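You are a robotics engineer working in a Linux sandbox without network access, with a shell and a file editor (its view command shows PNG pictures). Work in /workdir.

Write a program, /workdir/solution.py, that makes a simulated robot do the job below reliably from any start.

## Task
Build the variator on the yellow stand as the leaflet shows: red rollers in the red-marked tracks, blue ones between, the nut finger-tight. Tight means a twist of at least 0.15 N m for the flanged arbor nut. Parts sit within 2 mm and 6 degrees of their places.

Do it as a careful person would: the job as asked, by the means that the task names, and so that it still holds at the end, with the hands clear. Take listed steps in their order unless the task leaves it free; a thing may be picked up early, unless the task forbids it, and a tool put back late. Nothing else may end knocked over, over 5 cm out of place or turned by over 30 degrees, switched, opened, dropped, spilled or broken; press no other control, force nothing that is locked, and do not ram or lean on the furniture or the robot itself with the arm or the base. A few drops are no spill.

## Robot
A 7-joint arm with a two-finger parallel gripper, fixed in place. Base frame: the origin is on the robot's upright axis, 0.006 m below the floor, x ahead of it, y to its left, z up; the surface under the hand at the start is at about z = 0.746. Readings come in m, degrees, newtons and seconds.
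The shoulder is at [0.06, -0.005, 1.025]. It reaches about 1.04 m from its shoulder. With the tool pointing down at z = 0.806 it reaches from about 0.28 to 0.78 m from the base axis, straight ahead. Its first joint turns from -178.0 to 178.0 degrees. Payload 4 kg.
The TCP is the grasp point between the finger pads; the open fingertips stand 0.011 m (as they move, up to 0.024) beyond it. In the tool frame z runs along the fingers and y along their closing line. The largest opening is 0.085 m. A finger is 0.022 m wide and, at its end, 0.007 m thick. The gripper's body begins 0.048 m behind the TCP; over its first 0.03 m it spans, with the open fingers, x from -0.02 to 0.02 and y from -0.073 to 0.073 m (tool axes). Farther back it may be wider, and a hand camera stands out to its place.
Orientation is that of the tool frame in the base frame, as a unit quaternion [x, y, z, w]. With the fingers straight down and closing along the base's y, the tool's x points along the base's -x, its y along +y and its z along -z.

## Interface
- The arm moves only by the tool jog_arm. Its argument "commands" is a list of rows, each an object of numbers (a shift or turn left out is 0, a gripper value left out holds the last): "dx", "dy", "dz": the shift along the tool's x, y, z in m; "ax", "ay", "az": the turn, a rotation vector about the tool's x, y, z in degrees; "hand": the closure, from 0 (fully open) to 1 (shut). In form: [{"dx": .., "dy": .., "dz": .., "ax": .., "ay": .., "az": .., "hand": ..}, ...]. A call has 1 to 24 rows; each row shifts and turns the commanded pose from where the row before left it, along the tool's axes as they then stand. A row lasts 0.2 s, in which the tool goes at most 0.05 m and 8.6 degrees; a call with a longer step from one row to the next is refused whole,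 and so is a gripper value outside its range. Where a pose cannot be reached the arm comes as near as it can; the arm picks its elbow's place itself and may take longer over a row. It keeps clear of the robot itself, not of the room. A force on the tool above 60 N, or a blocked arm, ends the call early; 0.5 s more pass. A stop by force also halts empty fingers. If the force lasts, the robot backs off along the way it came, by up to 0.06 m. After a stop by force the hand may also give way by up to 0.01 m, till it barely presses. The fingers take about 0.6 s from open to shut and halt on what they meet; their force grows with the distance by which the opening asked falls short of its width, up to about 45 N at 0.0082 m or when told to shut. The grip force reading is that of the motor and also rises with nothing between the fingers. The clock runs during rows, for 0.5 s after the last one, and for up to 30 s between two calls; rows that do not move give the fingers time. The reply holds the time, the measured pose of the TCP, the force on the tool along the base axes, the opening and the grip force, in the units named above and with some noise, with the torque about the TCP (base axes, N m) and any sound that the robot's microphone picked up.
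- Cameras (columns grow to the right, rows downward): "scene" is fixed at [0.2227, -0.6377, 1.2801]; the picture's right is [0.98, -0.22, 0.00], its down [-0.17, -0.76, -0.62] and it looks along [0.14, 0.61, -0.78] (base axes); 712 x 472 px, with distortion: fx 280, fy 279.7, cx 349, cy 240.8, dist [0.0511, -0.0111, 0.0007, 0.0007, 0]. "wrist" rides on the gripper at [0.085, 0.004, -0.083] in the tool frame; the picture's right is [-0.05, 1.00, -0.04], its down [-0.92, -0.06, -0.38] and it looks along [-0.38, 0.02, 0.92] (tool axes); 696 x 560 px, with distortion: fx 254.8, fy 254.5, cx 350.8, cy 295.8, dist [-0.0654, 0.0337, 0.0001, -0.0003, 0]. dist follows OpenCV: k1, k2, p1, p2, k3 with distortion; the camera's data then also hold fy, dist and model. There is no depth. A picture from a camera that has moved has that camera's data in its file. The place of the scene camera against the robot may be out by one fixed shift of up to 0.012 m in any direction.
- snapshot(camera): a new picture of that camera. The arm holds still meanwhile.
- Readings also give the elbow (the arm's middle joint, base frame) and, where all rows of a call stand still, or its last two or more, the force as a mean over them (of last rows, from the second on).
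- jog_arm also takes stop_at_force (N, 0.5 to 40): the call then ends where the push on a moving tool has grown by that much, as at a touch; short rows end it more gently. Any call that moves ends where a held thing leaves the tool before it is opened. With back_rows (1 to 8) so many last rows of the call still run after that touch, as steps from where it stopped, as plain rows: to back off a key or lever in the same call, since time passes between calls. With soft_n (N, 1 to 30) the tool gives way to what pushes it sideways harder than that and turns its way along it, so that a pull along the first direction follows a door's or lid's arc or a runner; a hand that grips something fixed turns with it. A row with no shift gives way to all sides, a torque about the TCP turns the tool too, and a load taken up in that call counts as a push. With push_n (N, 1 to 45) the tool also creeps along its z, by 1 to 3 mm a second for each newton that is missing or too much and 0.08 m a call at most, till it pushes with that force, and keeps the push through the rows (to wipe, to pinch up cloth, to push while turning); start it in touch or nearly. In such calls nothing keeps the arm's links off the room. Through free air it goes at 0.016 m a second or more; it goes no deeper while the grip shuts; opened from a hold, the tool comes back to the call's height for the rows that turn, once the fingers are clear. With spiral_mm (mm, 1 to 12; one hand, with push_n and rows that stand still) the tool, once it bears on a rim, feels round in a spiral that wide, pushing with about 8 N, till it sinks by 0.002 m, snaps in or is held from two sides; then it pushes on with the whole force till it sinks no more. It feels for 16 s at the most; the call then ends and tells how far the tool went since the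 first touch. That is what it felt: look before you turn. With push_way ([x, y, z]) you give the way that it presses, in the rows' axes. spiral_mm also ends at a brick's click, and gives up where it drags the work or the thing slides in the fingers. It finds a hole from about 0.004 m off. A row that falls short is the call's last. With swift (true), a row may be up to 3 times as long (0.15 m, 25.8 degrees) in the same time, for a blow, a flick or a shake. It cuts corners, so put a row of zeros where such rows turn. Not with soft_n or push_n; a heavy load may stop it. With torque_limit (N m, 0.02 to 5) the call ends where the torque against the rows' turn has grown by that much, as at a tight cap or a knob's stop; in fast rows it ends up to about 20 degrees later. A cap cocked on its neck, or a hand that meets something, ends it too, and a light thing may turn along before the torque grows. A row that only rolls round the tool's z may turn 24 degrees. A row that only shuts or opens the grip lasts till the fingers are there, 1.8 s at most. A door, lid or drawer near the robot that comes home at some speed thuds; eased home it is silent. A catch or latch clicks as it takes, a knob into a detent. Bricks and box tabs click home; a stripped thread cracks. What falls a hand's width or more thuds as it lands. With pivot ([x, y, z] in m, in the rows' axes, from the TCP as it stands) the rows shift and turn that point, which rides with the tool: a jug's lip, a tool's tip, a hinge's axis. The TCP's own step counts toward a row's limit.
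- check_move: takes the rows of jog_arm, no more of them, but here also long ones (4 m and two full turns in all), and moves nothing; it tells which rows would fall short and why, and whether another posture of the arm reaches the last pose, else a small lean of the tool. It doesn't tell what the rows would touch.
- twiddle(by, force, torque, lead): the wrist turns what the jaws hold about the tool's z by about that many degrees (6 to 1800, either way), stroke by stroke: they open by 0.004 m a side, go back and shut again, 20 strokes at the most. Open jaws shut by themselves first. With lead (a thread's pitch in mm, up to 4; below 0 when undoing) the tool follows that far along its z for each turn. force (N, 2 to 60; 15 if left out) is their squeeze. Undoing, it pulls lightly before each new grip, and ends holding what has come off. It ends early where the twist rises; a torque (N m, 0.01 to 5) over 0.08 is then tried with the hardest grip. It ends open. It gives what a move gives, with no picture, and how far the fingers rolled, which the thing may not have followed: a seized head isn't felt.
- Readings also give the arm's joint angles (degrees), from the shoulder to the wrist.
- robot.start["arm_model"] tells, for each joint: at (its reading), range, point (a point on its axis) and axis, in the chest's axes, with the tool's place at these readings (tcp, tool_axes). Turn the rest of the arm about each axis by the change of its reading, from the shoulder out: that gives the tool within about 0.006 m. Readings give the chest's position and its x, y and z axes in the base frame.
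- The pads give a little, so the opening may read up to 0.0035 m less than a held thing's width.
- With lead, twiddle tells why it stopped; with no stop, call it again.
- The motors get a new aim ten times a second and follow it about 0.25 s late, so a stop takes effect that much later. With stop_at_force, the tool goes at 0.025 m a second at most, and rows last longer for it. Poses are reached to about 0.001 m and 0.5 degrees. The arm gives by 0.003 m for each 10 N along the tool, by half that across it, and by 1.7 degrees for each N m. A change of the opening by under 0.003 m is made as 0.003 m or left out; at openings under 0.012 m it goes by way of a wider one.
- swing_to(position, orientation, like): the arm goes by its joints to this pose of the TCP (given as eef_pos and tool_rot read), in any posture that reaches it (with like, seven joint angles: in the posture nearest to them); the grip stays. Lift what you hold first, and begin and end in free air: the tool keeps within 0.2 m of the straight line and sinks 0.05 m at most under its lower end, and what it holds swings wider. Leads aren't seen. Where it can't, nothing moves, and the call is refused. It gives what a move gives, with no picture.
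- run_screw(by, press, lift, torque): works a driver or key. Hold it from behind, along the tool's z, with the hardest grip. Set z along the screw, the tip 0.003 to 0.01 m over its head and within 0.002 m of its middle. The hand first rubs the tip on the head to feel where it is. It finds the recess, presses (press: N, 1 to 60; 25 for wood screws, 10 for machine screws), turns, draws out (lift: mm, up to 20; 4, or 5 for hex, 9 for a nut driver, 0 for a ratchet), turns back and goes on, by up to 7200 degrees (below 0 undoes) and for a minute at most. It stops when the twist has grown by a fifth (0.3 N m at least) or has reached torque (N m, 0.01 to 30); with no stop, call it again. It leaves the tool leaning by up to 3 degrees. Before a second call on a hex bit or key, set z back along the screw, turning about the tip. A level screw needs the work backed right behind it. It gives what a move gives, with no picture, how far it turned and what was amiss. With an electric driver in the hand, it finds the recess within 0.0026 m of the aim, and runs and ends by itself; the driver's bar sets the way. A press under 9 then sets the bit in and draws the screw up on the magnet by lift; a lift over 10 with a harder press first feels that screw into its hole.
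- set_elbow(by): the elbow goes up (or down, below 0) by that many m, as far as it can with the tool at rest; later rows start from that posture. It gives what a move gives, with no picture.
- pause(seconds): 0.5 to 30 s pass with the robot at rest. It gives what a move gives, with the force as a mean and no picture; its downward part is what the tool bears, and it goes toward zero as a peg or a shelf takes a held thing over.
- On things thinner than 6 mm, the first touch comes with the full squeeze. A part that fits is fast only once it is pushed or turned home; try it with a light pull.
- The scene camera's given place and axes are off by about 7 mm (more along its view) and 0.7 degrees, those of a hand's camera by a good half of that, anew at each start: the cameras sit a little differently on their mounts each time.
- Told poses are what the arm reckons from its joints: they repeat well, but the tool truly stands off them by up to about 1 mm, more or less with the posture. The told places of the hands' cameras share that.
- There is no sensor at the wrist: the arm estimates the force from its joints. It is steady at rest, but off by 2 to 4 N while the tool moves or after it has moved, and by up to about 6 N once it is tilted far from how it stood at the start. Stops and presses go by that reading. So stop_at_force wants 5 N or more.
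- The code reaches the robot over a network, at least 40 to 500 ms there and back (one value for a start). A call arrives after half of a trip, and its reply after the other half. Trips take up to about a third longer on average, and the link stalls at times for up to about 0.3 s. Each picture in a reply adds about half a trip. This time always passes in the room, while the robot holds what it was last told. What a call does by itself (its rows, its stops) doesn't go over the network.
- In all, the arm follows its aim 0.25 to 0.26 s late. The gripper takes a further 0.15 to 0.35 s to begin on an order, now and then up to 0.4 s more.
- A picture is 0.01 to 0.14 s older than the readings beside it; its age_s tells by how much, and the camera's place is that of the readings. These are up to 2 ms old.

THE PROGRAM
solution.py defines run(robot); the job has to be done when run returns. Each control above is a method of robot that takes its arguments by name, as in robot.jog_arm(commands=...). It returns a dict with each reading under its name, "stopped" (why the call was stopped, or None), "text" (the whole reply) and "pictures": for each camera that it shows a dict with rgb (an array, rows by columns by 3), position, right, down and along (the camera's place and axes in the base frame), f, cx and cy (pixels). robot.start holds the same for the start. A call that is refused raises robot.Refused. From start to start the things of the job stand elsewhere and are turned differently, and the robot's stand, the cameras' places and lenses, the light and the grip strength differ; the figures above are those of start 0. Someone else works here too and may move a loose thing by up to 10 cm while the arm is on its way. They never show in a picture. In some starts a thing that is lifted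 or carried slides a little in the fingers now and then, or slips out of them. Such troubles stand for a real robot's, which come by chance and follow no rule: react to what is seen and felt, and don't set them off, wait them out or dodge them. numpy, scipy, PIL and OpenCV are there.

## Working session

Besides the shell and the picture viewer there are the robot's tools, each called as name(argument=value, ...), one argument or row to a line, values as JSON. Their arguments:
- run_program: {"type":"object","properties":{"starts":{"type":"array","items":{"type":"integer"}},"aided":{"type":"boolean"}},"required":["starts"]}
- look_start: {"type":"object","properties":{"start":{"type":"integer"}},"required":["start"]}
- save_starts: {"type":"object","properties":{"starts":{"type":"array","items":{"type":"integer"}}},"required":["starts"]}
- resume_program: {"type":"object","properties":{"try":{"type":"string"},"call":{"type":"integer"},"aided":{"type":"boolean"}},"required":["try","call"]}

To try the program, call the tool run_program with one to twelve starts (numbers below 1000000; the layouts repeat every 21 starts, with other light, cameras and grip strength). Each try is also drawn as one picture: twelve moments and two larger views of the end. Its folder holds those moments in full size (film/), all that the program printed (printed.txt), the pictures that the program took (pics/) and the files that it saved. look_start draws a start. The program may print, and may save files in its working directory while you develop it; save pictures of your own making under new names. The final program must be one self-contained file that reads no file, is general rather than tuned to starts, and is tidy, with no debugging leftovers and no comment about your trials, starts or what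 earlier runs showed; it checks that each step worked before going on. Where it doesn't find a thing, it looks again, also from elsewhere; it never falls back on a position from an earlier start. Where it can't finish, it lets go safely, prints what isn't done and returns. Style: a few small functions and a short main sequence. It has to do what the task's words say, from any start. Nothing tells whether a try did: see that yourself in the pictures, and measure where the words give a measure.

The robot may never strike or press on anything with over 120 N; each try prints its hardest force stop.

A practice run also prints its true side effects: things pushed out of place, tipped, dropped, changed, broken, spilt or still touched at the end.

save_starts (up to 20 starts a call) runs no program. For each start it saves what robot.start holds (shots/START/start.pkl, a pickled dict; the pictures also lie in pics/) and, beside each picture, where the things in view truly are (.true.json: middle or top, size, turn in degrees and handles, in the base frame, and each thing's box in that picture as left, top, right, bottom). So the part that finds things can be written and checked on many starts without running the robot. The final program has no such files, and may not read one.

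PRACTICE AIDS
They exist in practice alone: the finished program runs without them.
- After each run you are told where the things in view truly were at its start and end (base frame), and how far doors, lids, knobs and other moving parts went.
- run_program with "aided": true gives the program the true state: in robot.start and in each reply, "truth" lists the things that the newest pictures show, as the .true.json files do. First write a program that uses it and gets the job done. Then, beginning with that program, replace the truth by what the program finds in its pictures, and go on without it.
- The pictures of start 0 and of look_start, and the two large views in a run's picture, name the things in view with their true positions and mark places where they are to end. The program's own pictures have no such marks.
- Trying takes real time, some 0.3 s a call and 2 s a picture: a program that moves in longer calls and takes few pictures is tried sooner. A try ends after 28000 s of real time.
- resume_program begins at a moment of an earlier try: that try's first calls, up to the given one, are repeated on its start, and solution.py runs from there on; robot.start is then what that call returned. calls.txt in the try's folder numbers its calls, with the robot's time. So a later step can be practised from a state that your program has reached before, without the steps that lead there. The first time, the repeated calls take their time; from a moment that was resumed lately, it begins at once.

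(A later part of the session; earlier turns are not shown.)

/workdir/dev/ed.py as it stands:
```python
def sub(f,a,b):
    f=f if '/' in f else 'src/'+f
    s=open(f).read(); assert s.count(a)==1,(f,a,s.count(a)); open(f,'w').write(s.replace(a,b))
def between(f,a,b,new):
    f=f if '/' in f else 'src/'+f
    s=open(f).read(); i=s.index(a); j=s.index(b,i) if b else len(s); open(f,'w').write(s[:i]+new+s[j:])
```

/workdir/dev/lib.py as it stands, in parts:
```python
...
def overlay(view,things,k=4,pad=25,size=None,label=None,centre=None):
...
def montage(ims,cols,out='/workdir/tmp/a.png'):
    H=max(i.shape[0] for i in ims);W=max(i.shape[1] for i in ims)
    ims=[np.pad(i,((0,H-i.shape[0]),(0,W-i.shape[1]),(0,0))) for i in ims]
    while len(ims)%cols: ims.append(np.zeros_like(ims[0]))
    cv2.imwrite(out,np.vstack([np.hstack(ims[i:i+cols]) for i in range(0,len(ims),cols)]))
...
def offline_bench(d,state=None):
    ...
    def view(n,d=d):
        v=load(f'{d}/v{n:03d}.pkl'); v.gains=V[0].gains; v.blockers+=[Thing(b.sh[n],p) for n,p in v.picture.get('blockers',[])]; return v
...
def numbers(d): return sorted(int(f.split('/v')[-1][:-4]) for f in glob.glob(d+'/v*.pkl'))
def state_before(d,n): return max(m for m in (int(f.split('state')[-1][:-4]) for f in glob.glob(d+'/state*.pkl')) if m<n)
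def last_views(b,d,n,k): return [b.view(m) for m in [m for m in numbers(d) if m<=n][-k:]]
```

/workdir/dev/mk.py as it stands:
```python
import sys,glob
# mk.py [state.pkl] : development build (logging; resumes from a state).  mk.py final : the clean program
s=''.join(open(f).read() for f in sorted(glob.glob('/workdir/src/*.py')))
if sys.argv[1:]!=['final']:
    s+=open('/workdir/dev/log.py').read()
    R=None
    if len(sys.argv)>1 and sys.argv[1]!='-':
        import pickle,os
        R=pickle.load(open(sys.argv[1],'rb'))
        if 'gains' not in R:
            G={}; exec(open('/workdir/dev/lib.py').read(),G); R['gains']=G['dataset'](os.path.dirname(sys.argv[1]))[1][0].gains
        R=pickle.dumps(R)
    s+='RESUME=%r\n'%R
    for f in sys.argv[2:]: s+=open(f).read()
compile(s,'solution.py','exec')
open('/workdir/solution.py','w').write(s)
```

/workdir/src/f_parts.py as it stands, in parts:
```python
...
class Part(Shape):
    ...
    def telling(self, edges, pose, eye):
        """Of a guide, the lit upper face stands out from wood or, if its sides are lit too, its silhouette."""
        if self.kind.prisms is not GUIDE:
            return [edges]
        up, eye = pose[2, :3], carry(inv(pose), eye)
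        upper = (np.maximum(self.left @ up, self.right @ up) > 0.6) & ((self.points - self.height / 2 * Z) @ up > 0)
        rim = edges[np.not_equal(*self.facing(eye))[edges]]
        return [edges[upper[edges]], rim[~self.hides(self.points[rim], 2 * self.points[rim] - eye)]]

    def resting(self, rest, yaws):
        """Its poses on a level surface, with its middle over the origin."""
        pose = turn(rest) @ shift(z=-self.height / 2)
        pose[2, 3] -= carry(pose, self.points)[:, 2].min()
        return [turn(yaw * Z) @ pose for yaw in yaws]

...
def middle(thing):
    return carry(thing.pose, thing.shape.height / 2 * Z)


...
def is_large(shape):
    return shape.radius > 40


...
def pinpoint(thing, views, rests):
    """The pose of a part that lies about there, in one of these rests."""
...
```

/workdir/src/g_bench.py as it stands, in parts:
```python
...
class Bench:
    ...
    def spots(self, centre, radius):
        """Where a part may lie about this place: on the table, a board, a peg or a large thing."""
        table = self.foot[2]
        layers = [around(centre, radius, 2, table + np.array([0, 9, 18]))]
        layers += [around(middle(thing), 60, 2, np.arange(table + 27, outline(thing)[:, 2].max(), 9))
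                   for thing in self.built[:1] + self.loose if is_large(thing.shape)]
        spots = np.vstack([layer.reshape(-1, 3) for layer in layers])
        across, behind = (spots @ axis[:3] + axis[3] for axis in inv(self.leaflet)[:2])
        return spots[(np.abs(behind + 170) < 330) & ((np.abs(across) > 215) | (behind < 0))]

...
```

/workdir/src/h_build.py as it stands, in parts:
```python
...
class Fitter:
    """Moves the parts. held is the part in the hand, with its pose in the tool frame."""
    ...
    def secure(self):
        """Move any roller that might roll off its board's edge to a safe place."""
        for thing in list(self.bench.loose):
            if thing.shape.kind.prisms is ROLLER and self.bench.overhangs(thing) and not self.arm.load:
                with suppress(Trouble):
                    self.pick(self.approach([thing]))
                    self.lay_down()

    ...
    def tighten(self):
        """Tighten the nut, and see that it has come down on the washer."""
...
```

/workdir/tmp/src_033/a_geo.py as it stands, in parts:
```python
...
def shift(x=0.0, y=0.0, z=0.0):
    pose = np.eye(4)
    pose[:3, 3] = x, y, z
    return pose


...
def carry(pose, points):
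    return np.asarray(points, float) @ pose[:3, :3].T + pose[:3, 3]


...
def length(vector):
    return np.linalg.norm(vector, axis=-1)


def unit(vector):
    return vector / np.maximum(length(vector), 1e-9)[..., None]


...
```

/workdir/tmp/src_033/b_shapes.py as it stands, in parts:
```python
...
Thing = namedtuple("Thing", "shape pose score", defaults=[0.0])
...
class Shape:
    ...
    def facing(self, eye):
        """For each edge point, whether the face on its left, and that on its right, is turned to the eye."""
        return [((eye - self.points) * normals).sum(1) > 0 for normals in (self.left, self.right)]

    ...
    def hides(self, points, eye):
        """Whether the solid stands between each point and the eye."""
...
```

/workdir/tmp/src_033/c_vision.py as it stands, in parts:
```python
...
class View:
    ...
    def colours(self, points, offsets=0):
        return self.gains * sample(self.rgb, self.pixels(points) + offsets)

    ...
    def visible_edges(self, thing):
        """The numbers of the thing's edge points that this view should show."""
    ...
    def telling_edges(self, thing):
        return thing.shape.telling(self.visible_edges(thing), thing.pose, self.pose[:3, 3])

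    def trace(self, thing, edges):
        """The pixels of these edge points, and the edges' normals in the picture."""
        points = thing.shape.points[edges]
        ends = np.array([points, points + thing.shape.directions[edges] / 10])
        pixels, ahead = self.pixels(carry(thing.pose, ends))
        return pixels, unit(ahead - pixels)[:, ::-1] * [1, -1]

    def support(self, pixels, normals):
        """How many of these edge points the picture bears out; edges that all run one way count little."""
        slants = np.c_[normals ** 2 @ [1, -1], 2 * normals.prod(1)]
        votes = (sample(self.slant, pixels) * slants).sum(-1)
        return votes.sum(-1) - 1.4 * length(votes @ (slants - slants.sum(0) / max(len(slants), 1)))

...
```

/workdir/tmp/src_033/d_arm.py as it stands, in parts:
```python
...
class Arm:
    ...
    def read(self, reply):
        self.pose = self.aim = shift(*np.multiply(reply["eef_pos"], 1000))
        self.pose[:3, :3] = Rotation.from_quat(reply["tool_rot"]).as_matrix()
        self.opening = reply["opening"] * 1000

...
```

View /workdir/tmp/a.png

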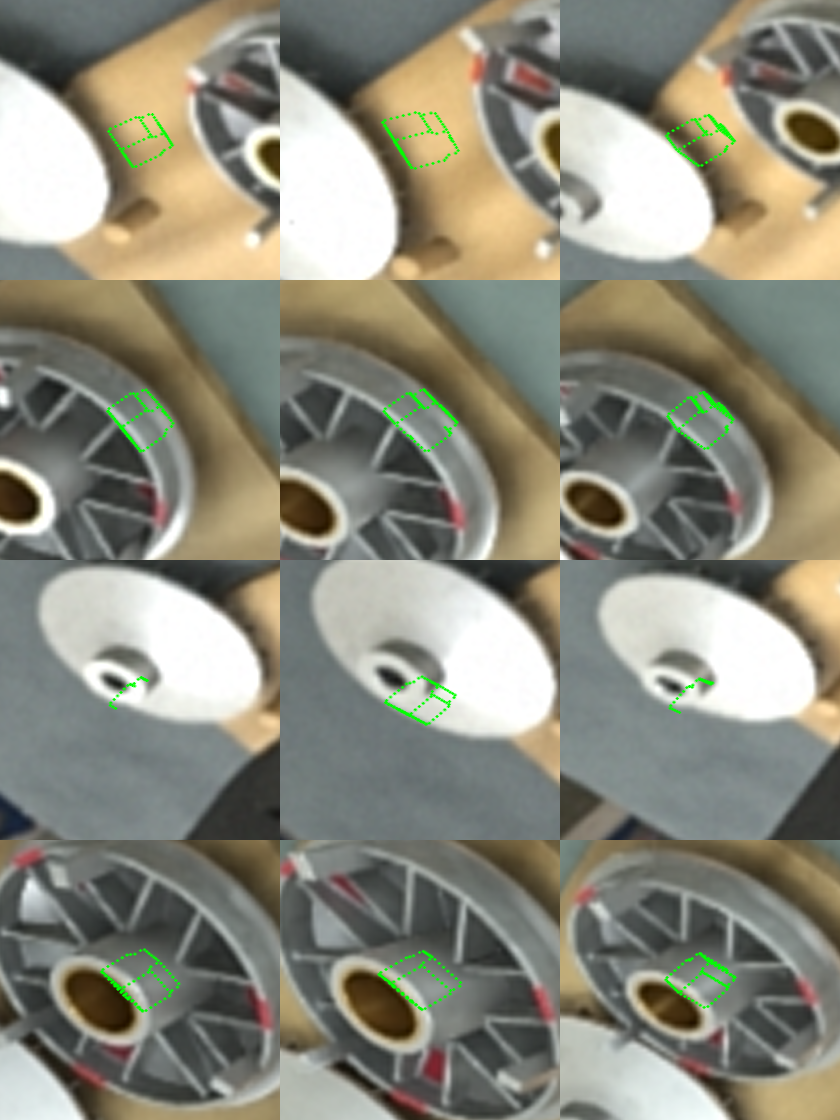

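```bash
cd /workdir && cat > tmp/e.py <<'E'
exec(open('/workdir/dev/ed.py').read())
between('f_parts.py','        up, eye = pose[2, :3]','    def resting','''        up, eye = pose[2, :3], carry(inv(pose), eye)
        up = unit(up * (np.abs(up) == np.abs(up).max()))
        upper = (np.maximum(self.left @ up, self.right @ up) > 0.6) & ((self.points - self.height / 2 * Z) @ up > 0)
        rim = edges[np.not_equal(*self.facing(eye))[edges]]
        silhouette = rim[~self.hides(self.points[rim], 2 * self.points[rim] - eye)]
        return [edges[upper[edges]], silhouette] if up @ unit(eye) > 0.55 else [silhouette]

''')
sub('g_bench.py','''for thing in self.built[:1] + self.loose if is_large(thing.shape)]''','''for thing in self.built[:1] + self.loose
                   if is_large(thing.shape) and length((middle(thing) - centre)[:2]) < radius + 60]''')
E
python3 tmp/e.py; nohup sh -c 'python3 dev/drop_test.py 0 2 > tmp/o1.txt 2>&1 & python3 dev/drop_test.py 1 2 > tmp/o2.txt 2>&1; wait' >/dev/null 2>&1 & sleep 560; cat tmp/o1.txt tmp/o2.txt; pgrep -f drop_test
```

```text
031_start78 188 t 180 z 7 [(0.79, 2, 17)] | [(0.79, 2), (0.26, 149), (0.26, 250), (0.18, 215)] 12
031_start79 247 t 90 z 6 [(0.8, 0, 89)] | [(0.8, 0), (0.44, 6), (0.36, 155), (0.34, 2)] 30
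031_start79 345 t 90 z 6 [(0.72, 0, 90)] | [(0.72, 0), (0.47, 1), (0.37, 254), (0.35, 219)] 34
031_start79 407 t 90 z 8 [(0.67, 1, 90)] | [(0.67, 1), (0.64, 0), (0.38, 251), (0.37, 254)] 21
032_start76 190 t 90 z 6 [(0.6, 1, 89)] | [(0.6, 1), (0.58, 226), (0.57, 226), (0.43, 158)] 64
032_start76 283 t 90 z 6 [(0.97, 1, 89)] | [(0.97, 1), (0.54, 153), (0.45, 1), (0.41, 158)] 17
032_start78 276 t 0 z 7 [(0.86, 1, 0)] | [(0.86, 1), (0.37, 217), (0.23, 154), (0.22, 200)] 7
032_start78 375 t 90 z 6 [(0.52, 3, 90)] | [(0.52, 3), (0.48, 4), (0.44, 3), (0.41, 8)] 34
032_start81 116 t 0 z 15 [(0.85, 0, 0)] | [(0.85, 0), (0.38, 243), (0.25, 116), (0.19, 11)] 12
032_start81 192 t 90 z 6 [(0.87, 0, 90)] | [(0.87, 0), (0.51, 2), (0.35, 218), (0.32, 258)] 21
028_start74 654 t 90 z 6 [] | [(0.5, 83), (0.5, 82), (0.49, 82), (0.49, 139)] 74
031_start76 116 t 180 z 7 [(0.81, 2, 0)] | [(0.81, 2), (0.39, 109), (0.36, 190), (0.3, 94)] 10
031_start79 205 t 90 z 14 [(0.67, 0, 89)] | [(0.67, 0), (0.46, 2), (0.34, 227), (0.3, 227)] 37
031_start79 303 t 90 z 6 [(0.68, 0, 90)] | [(0.68, 0), (0.49, 172), (0.36, 3), (0.35, 165)] 30
031_start79 368 t 90 z 8 [(0.92, 0, 89)] | [(0.92, 0), (0.64, 0), (0.63, 2), (0.39, 2)] 37
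031_start80 116 t 180 z 7 [(0.75, 1, 0)] | [(0.75, 1), (0.5, 235), (0.4, 211), (0.35, 212)] 10
032_start76 232 t 90 z 8 [(0.79, 0, 84)] | [(0.79, 0), (0.61, 1), (0.6, 1), (0.49, 248)] 19
032_start78 261 t 56 z 8 [(0.89, 0, 57)] | [(0.89, 0), (0.71, 1), (0.65, 1), (0.59, 2)] 29
032_start78 299 t 71 z 16 [] | [(0.42, 146), (0.42, 146), (0.39, 112), (0.37, 148)] 54
032_start79 177 t 90 z 6 [] | [(0.43, 149), (0.42, 239), (0.4, 148), (0.37, 240)] 67
032_start81 158 t 180 z 7 [(0.72, 1, 179)] | [(0.72, 1), (0.65, 1), (0.59, 1), (0.59, 66)] 71
032_start81 250 t 90 z 6 [(0.62, 1, 90)] | [(0.62, 1), (0.48, 156), (0.45, 155), (0.44, 2)] 66
```

```bash
cd /workdir && cat > tmp/t24.py <<'E'
exec(open('/workdir/dev/lib.py').read())
ims=[]
for d,n,c,ex in (('028_start74',654,(470,-337,0),[]),('032_start78',299,(541,-355,9),[304,306]),('032_start79',177,(320,-376,0),[181,184]),('032_start78',375,(687,-230,0),[379,382])):
    d='runs/'+d; b=offline_bench(d,state_before(d,n)); p=b.sh['slide guide']; V=last_views(b,d,n,3)
    t=pinpoint(Thing(p,shift(*c+b.foot*Z)),V,p.kind.rests); print(middle(t)-b.foot*Z,t.pose[2,:3],round(t.score,2),[[(len(e),round(float(v.support(*v.trace(t,e))/len(e)),2)) for e in v.telling_edges(t)+[v.visible_edges(t)]] for v in V],V[0].colours(carry(t.pose,p.body)).mean(0))
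    N=numbers(d); W=[b.view(min(N,key=lambda m:abs(m-e))) for e in ex]
    if W: u=pinpoint(t,W,p.kind.rests); print('   close',middle(u)-b.foot*Z,u.pose[2,:3],round(u.score,2),[[(len(e),round(float(v.support(*v.trace(u,e))/len(e)),2)) for e in v.telling_edges(u)+[v.visible_edges(u)]] for v in W],W[0].colours(carry(u.pose,p.body)).mean(0))
    ims+=[overlay(v,t,pad=14,size=240) for v in V]+([overlay(v,u,pad=14,size=240) for v in W] or [np.zeros((240,240,3),np.uint8)]*2)
montage(ims,5)
E
python3 tmp/t24.py
```

```text
[ 469.88 -336.73    5.63] [ 1. -0. -0.] 0.38 [[(44, -0.05), (64, -0.1), (101, -0.14)], [(44, 0.51), (64, 0.16), (122, 0.09)], [(44, 0.19), (56, 0.35), (125, 0.06)]] [77.73 82.29 86.38]
[ 546.19 -357.08    3.99] [-1.  0. -0.] 0.4 [[(34, 0.41), (55, 0.02), (94, -0.08)], [(34, 0.22), (52, -0.16), (91, -0.18)], [(34, 0.27), (58, 0.12), (96, 0.03)]] [140.22 120.56  91.13]
   close [ 541.58 -354.61   15.62] [ 0.95 -0.02  0.3 ] 1.02 [[(44, 0.58), (60, 0.82), (114, 0.62)], [(46, 0.67), (103, 0.6)]] [186.31 177.44 154.89]
[ 319.76 -376.26    4.89] [ 1. -0.  0.] 0.33 [[(44, 0.29), (59, 0.08), (122, -0.04)], [(44, 0.3), (59, 0.14), (124, 0.18)], [(44, 0.13), (59, 0.03), (133, 0.17)]] [181.28 173.03 156.27]
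   close [ 319.51 -376.5     5.57] [ 1. -0.  0.] 0.84 [[(44, 0.72), (57, 0.46), (121, 0.2)], [(44, 0.56), (62, 0.49), (123, 0.47)]] [175.97 167.81 149.97]
[ 686.8  -230.36    2.43] [-1. -0. -0.] 0.52 [[(34, 0.36), (56, 0.13), (90, 0.04)], [(34, 0.45), (59, 0.13), (96, 0.11)], [(34, 0.36), (60, 0.1), (89, 0.14)]] [172.03 167.64 153.14]
   close [ 691.51 -234.25   -2.5 ] [ 0.97 -0.02 -0.23] 0.53 [[(44, 0.31), (54, 0.13), (104, 0.14)], [(34, 0.54), (41, 0.22), (91, 0.36)]] [114.49 113.75 102.72]
```

View /workdir/tmp/a.png

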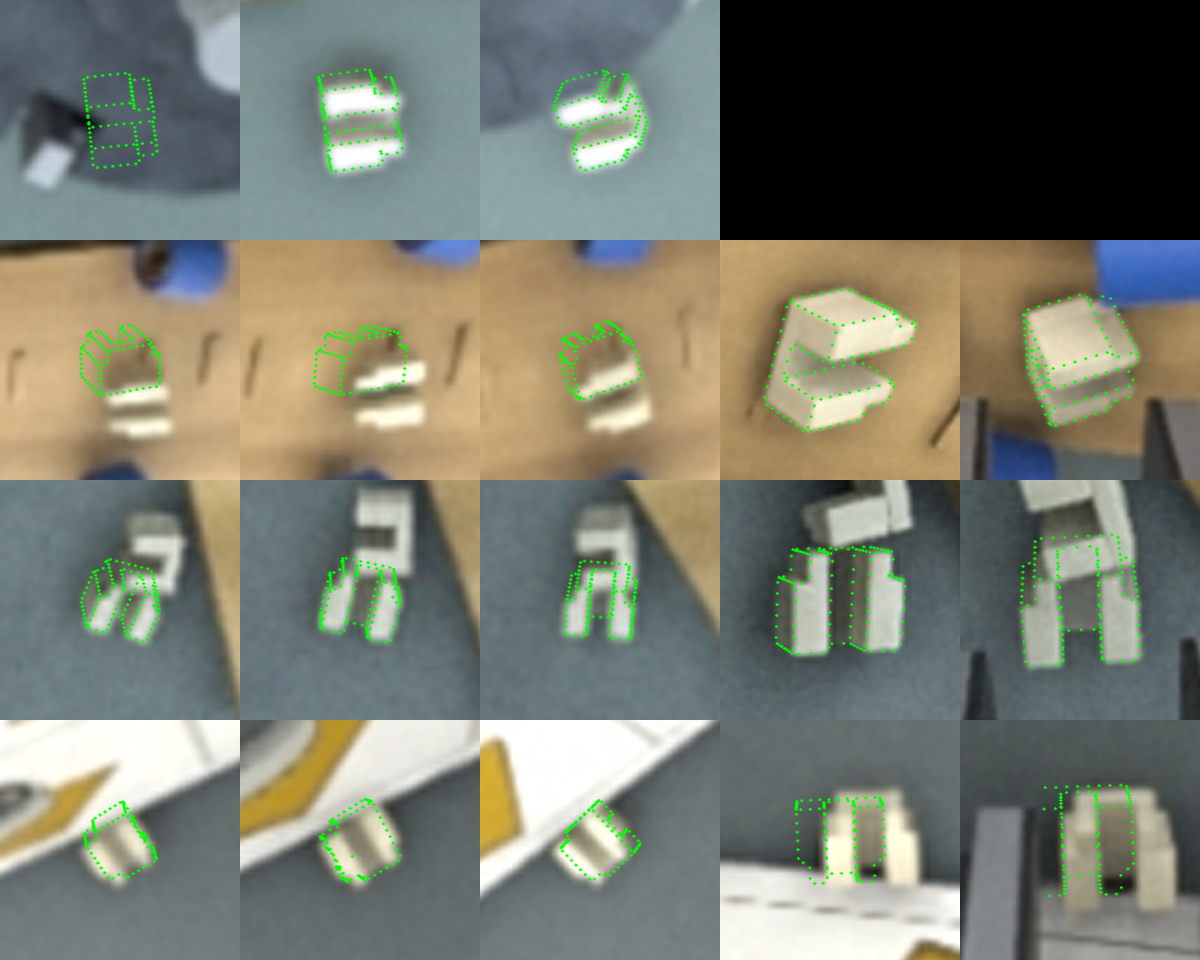

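```bash
cd /workdir && python3 dev/mk.py
```

```text
(no output)
```

run_program(
  starts=[121,101,102,103,86],
  aided=true,
)

```text
start 121: the program crashed; ended at 63 s after 27 calls; force stops 0; side effects: none; picture: runs/035_start121/film.png
truly, at the start (base frame, m): finned drive face middle [0.789, -0.233, 0.762], turned 62.0 degrees; brass shim middle [0.277, -0.416, 0.759], turned -120.0 degrees; long sliding boss middle [0.553, -0.105, 0.768], turned -38.0 degrees; movable drive face middle [0.609, -0.229, 0.768], turned 104.0 degrees; red weight roller middle [0.31, -0.54, 0.758], turned -113.0 degrees; blue weight roller middle [0.385, -0.584, 0.758], turned 144.0 degrees; red weight roller middle [0.269, -0.485, 0.758], turned 72.0 degrees; blue weight roller middle [0.302, -0.503, 0.758], turned -98.0 degrees; red weight roller middle [0.335, -0.578, 0.758], turned 42.0 degrees; blue weight roller middle [0.206, -0.45, 0.758], turned 169.0 degrees; notched ramp plate middle [0.688, -0.069, 0.765], turned 54.0 degrees; slide guide middle [0.325, -0.392, 0.748], turned 31.0 degrees; slide guide middle [0.403, -0.501, 0.757], turned 133.0 degrees; slide guide middle [0.379, -0.462, 0.757], turned -31.0 degrees; short spacer collar middle [0.237, -0.466, 0.756], turned 7.0 degrees; arbor washer middle [0.197, -0.518, 0.759], turned -145.0 degrees
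truly, at the end (base frame, m): finned drive face middle [0.789, -0.233, 0.762], turned 62.0 degrees; brass shim middle [0.277, -0.416, 0.759], turned -120.0 degrees; long sliding boss middle [0.553, -0.105, 0.768], turned -38.0 degrees; movable drive face middle [0.609, -0.229, 0.768], turned 104.0 degrees; red weight roller middle [0.31, -0.54, 0.758], turned -113.0 degrees; blue weight roller middle [0.385, -0.584, 0.758], turned 144.0 degrees; red weight roller middle [0.269, -0.485, 0.758], turned 72.0 degrees; blue weight roller middle [0.302, -0.503, 0.758], turned -98.0 degrees; red weight roller middle [0.335, -0.578, 0.758], turned 42.0 degrees; blue weight roller middle [0.206, -0.45, 0.758], turned 169.0 degrees; notched ramp plate middle [0.688, -0.069, 0.765], turned 54.0 degrees; slide guide middle [0.325, -0.392, 0.748], turned 31.0 degrees; slide guide middle [0.403, -0.501, 0.757], turned 133.0 degrees; slide guide middle [0.379, -0.462, 0.757], turned -31.0 degrees; short spacer collar middle [0.237, -0.466, 0.756], turned 7.0 degrees; arbor washer middle [0.197, -0.518, 0.759], turned -145.0 degrees
Traceback (most recent call last):
  File "solution.py", line 1415, in new
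    def new(*a,**k): return f(old,*a,**k)
                            ~^^^^^^^^^^^^
  File "solution.py", line 1501, in _
    try: old(Spy(robot))
         ~~~^^^^^^^^^^^^
  File "solution.py", line 1355, in run
    fitter.secure()
    ~~~~~~~~~~~~~^^
  File "solution.py", line 1288, in secure
    self.pick(self.approach([thing]))
              ~~~~~~~~~~~~~^^^^^^^^^
  File "solution.py", line 1176, in approach
    grasp = bench.choose_grasp(things)
  File "solution.py", line 1415, in new
    def new(*a,**k): return f(old,*a,**k)
                            ~^^^^^^^^^^^^
  File "solution.py", line 1440, in _
    t=_time.time(); g=old(self,*a); thing=g.thing; out=self.arm.outward(middle(thing))
                      ~~~^^^^^^^^^
  File "solution.py", line 1088, in choose_grasp
    for _, grasp in self.plans(things, like):
                    ~~~~~~~~~~^^^^^^^^^^^^^^
  File "solution.py", line 1084, in plans
    if can_take(number) and self.serves(options[number], aims[aim], spots):
                            ~~~~~~~~~~~^^^^^^^^^^^^^^^^^^^^^^^^^^^^^^^^^^^
  File "solution.py", line 1067, in serves
    return grasp.usual and self.way_to_seat(grasp.held) is not None
                           ~~~~~~~~~~~~~~~~^^^^^^^^^^^^
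  File "solution.py", line 1039, in way_to_seat
    return next(self.ways(self.seats(part, True), held, part.kind.slant, self.headroom(part), []), None)
                          ~~~~~~~~~~^^^^^^^^^^^^
  File "solution.py", line 993, in seats
    face = self.built[self.face]
           ~~~~~~~~~~^^^^^^^^^^^
TypeError: list indices must be integers or slices, not NoneType

start 101: the program ran to its end; ended at 1134 s after 530 calls; force stops 0; side effects: none; picture: runs/035_start101/film.png
truly, at the start (base frame, m): finned drive face middle [0.691, -0.147, 0.765], turned 36.0 degrees; brass shim middle [0.219, -0.469, 0.762], turned 55.0 degrees; long sliding boss middle [0.423, -0.218, 0.771], turned 31.0 degrees; movable drive face middle [0.54, -0.274, 0.771], turned 116.0 degrees; red weight roller middle [0.341, -0.621, 0.761], turned 162.0 degrees; blue weight roller middle [0.286, -0.503, 0.761], turned 158.0 degrees; red weight roller middle [0.3, -0.63, 0.761], turned -138.0 degrees; blue weight roller middle [0.249, -0.62, 0.761], turned -123.0 degrees; red weight roller middle [0.26, -0.686, 0.761], turned -127.0 degrees; blue weight roller middle [0.295, -0.572, 0.761], turned 57.0 degrees; notched ramp plate middle [0.503, -0.09, 0.768], turned -72.0 degrees; slide guide middle [0.148, -0.594, 0.759], turned -100.0 degrees; slide guide middle [0.331, -0.546, 0.759], turned 148.0 degrees; slide guide middle [0.205, -0.617, 0.759], turned -141.0 degrees; short spacer collar middle [0.155, -0.666, 0.758], turned 20.0 degrees; arbor washer middle [0.117, -0.56, 0.762], turned -127.0 degrees
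truly, at the end (base frame, m): finned drive face middle [0.382, -0.395, 0.78], turned -24.0 degrees; movable drive face middle [0.382, -0.395, 0.815], turned 25.0 degrees; notched ramp plate middle [0.382, -0.394, 0.831], turned -96.0 degrees; slide guide middle [0.378, -0.439, 0.83], turned -95.0 degrees; slide guide middle [0.346, -0.369, 0.83], turned 144.0 degrees; slide guide middle [0.423, -0.376, 0.83], turned 25.0 degrees; short spacer collar middle [0.381, -0.395, 0.843], turned -8.0 degrees; arbor washer middle [0.381, -0.395, 0.85], turned -94.0 degrees; flanged arbor nut middle [0.382, -0.394, 0.857], turned 120.0 degrees; variator arbor middle [0.382, -0.394, 0.803], turned -96.0 degrees; variator leaflet middle [0.604, -0.54, 0.876], turned -130.0 degrees; pulley board middle [0.524, -0.18, 0.758], turned -125.0 degrees; roller board middle [0.221, -0.584, 0.754], turned -138.0 degrees
The variator is built and its nut is tight.

start 102: the program ran to its end; ended at 982 s after 537 calls; force stops 0; side effects: none; picture: runs/035_start102/film.png
truly, at the start (base frame, m): finned drive face middle [0.797, -0.194, 0.765], turned 104.0 degrees; brass shim middle [0.356, -0.472, 0.761], turned 41.0 degrees; long sliding boss middle [0.655, -0.22, 0.77], turned 50.0 degrees; movable drive face middle [0.719, -0.294, 0.77], turned -156.0 degrees; red weight roller middle [0.345, -0.619, 0.76], turned 58.0 degrees; blue weight roller middle [0.282, -0.622, 0.76], turned 98.0 degrees; red weight roller middle [0.451, -0.624, 0.76], turned 0.0 degrees; blue weight roller middle [0.391, -0.555, 0.76], turned 144.0 degrees; red weight roller middle [0.323, -0.599, 0.76], turned -59.0 degrees; blue weight roller middle [0.41, -0.63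, 0.76], turned -120.0 degrees; notched ramp plate middle [0.693, -0.12, 0.767], turned 74.0 degrees; slide guide middle [0.467, -0.57, 0.758], turned -44.0 degrees; slide guide middle [0.439, -0.524, 0.758], turned -136.0 degrees; slide guide middle [0.385, -0.421, 0.75], turned -93.0 degrees; short spacer collar middle [0.349, -0.69, 0.757], turned -80.0 degrees; arbor washer middle [0.267, -0.565, 0.761], turned -126.0 degrees
truly, at the end (base frame, m): finned drive face middle [0.568, -0.43, 0.778], turned 78.0 degrees; movable drive face middle [0.569, -0.43, 0.811], turned -133.0 degrees; notched ramp plate middle [0.569, -0.43, 0.826], turned -14.0 degrees; slide guide middle [0.61, -0.44, 0.825], turned -13.0 degrees; slide guide middle [0.557, -0.39, 0.825], turned 106.0 degrees; slide guide middle [0.54, -0.461, 0.825], turned -134.0 degrees; short spacer collar middle [0.569, -0.43, 0.837], turned -54.0 degrees; arbor washer middle [0.569, -0.431, 0.844], turned -93.0 degrees; flanged arbor nut middle [0.569, -0.43, 0.85], turned -79.0 degrees; variator arbor middle [0.569, -0.43, 0.8], turned -131.0 degrees; roller board middle [0.366, -0.579, 0.753], turned -133.0 degrees; variator leaflet middle [0.77, -0.612, 0.876], turned -119.0 degrees; pulley board middle [0.708, -0.205, 0.757], turned -128.0 degrees
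The variator is built and its nut is tight.

start 103: the program ran to its end; ended at 1012 s after 521 calls; force stops 0; side effects: none; picture: runs/035_start103/film.png
truly, at the start (base frame, m): finned drive face middle [0.704, -0.12, 0.767], turned 75.0 degrees; brass shim middle [0.211, -0.411, 0.763], turned 43.0 degrees; long sliding boss middle [0.413, -0.126, 0.772], turned -21.0 degrees; movable drive face middle [0.533, -0.212, 0.772], turned 12.0 degrees; red weight roller middle [0.348, -0.509, 0.762], turned 113.0 degrees; blue weight roller middle [0.294, -0.512, 0.762], turned -13.0 degrees; red weight roller middle [0.226, -0.566, 0.762], turned -124.0 degrees; blue weight roller middle [0.241, -0.517, 0.762], turned 127.0 degrees; red weight roller middle [0.285, -0.599, 0.762], turned -72.0 degrees; blue weight roller middle [0.29, -0.557, 0.762], turned 61.0 degrees; notched ramp plate middle [0.55, -0.024, 0.769], turned 145.0 degrees; slide guide middle [0.259, -0.469, 0.76], turned 70.0 degrees; slide guide middle [0.258, -0.703, 0.751], turned 44.0 degrees; slide guide middle [0.321, -0.47, 0.76], turned 122.0 degrees; short spacer collar middle [0.136, -0.427, 0.756], turned -162.0 degrees; arbor washer middle [0.114, -0.509, 0.763], turned -124.0 degrees
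truly, at the end (base frame, m): finned drive face middle [0.408, -0.394, 0.781], turned 35.0 degrees; movable drive face middle [0.408, -0.394, 0.817], turned -19.0 degrees; notched ramp plate middle [0.408, -0.394, 0.832], turned 101.0 degrees; slide guide middle [0.4, -0.35, 0.831], turned 101.0 degrees; slide guide middle [0.374, -0.424, 0.831], turned -139.0 degrees; slide guide middle [0.451, -0.409, 0.831], turned -19.0 degrees; short spacer collar middle [0.408, -0.393, 0.844], turned 178.0 degrees; arbor washer middle [0.408, -0.393, 0.851], turned -89.0 degrees; flanged arbor nut middle [0.408, -0.394, 0.859], turned 120.0 degrees; variator arbor middle [0.408, -0.394, 0.804], turned -138.0 degrees; variator leaflet middle [0.592, -0.531, 0.876], turned -125.0 degrees; pulley board middle [0.544, -0.117, 0.758], turned -142.0 degrees; roller board middle [0.22, -0.527, 0.755], turned -135.0 degrees
The variator is built and its nut is tight.

start 86: the program ran to its end; ended at 1167 s after 522 calls; force stops 0; side effects: none; picture: runs/035_start86/film.png
truly, at the start (base frame, m): finned drive face middle [0.788, -0.136, 0.755], turned -102.0 degrees; brass shim middle [0.174, -0.446, 0.759], turned 29.0 degrees; long sliding boss middle [0.445, -0.222, 0.769], turned -133.0 degrees; movable drive face middle [0.539, -0.302, 0.769], turned -45.0 degrees; red weight roller middle [0.304, -0.563, 0.758], turned -133.0 degrees; blue weight roller middle [0.233, -0.639, 0.758], turned -140.0 degrees; red weight roller middle [0.244, -0.604, 0.758], turned -167.0 degrees; blue weight roller middle [0.214, -0.707, 0.758], turned -73.0 degrees; red weight roller middle [0.234, -0.487, 0.758], turned 174.0 degrees; blue weight roller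 middle [0.16, -0.555, 0.758], turned 23.0 degrees; notched ramp plate middle [0.568, -0.141, 0.766], turned -156.0 degrees; slide guide middle [0.255, -0.552, 0.756], turned 171.0 degrees; slide guide middle [0.188, -0.576, 0.756], turned 117.0 degrees; slide guide middle [0.291, -0.519, 0.756], turned -53.0 degrees; short spacer collar middle [0.103, -0.484, 0.755], turned 101.0 degrees; arbor washer middle [0.079, -0.546, 0.759], turned -134.0 degrees
truly, at the end (base frame, m): movable drive face middle [0.408, -0.471, 0.813], turned -17.0 degrees; notched ramp plate middle [0.408, -0.471, 0.829], turned -138.0 degrees; slide guide middle [0.374, -0.501, 0.828], turned -137.0 degrees; slide guide middle [0.398, -0.427, 0.828], turned 102.0 degrees; slide guide middle [0.451, -0.484, 0.828], turned -17.0 degrees; arbor washer middle [0.408, -0.471, 0.848], turned -102.0 degrees; flanged arbor nut middle [0.408, -0.471, 0.855], turned 26.0 degrees; variator arbor middle [0.408, -0.471, 0.801], turned -132.0 degrees; pulley board middle [0.586, -0.235, 0.755], turned -127.0 degrees; variator leaflet middle [0.612, -0.586, 0.873], turned -139.0 degrees; roller board middle [0.185, -0.561, 0.751], turned -133.0 degrees
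The variator is built and its nut is tight.
```

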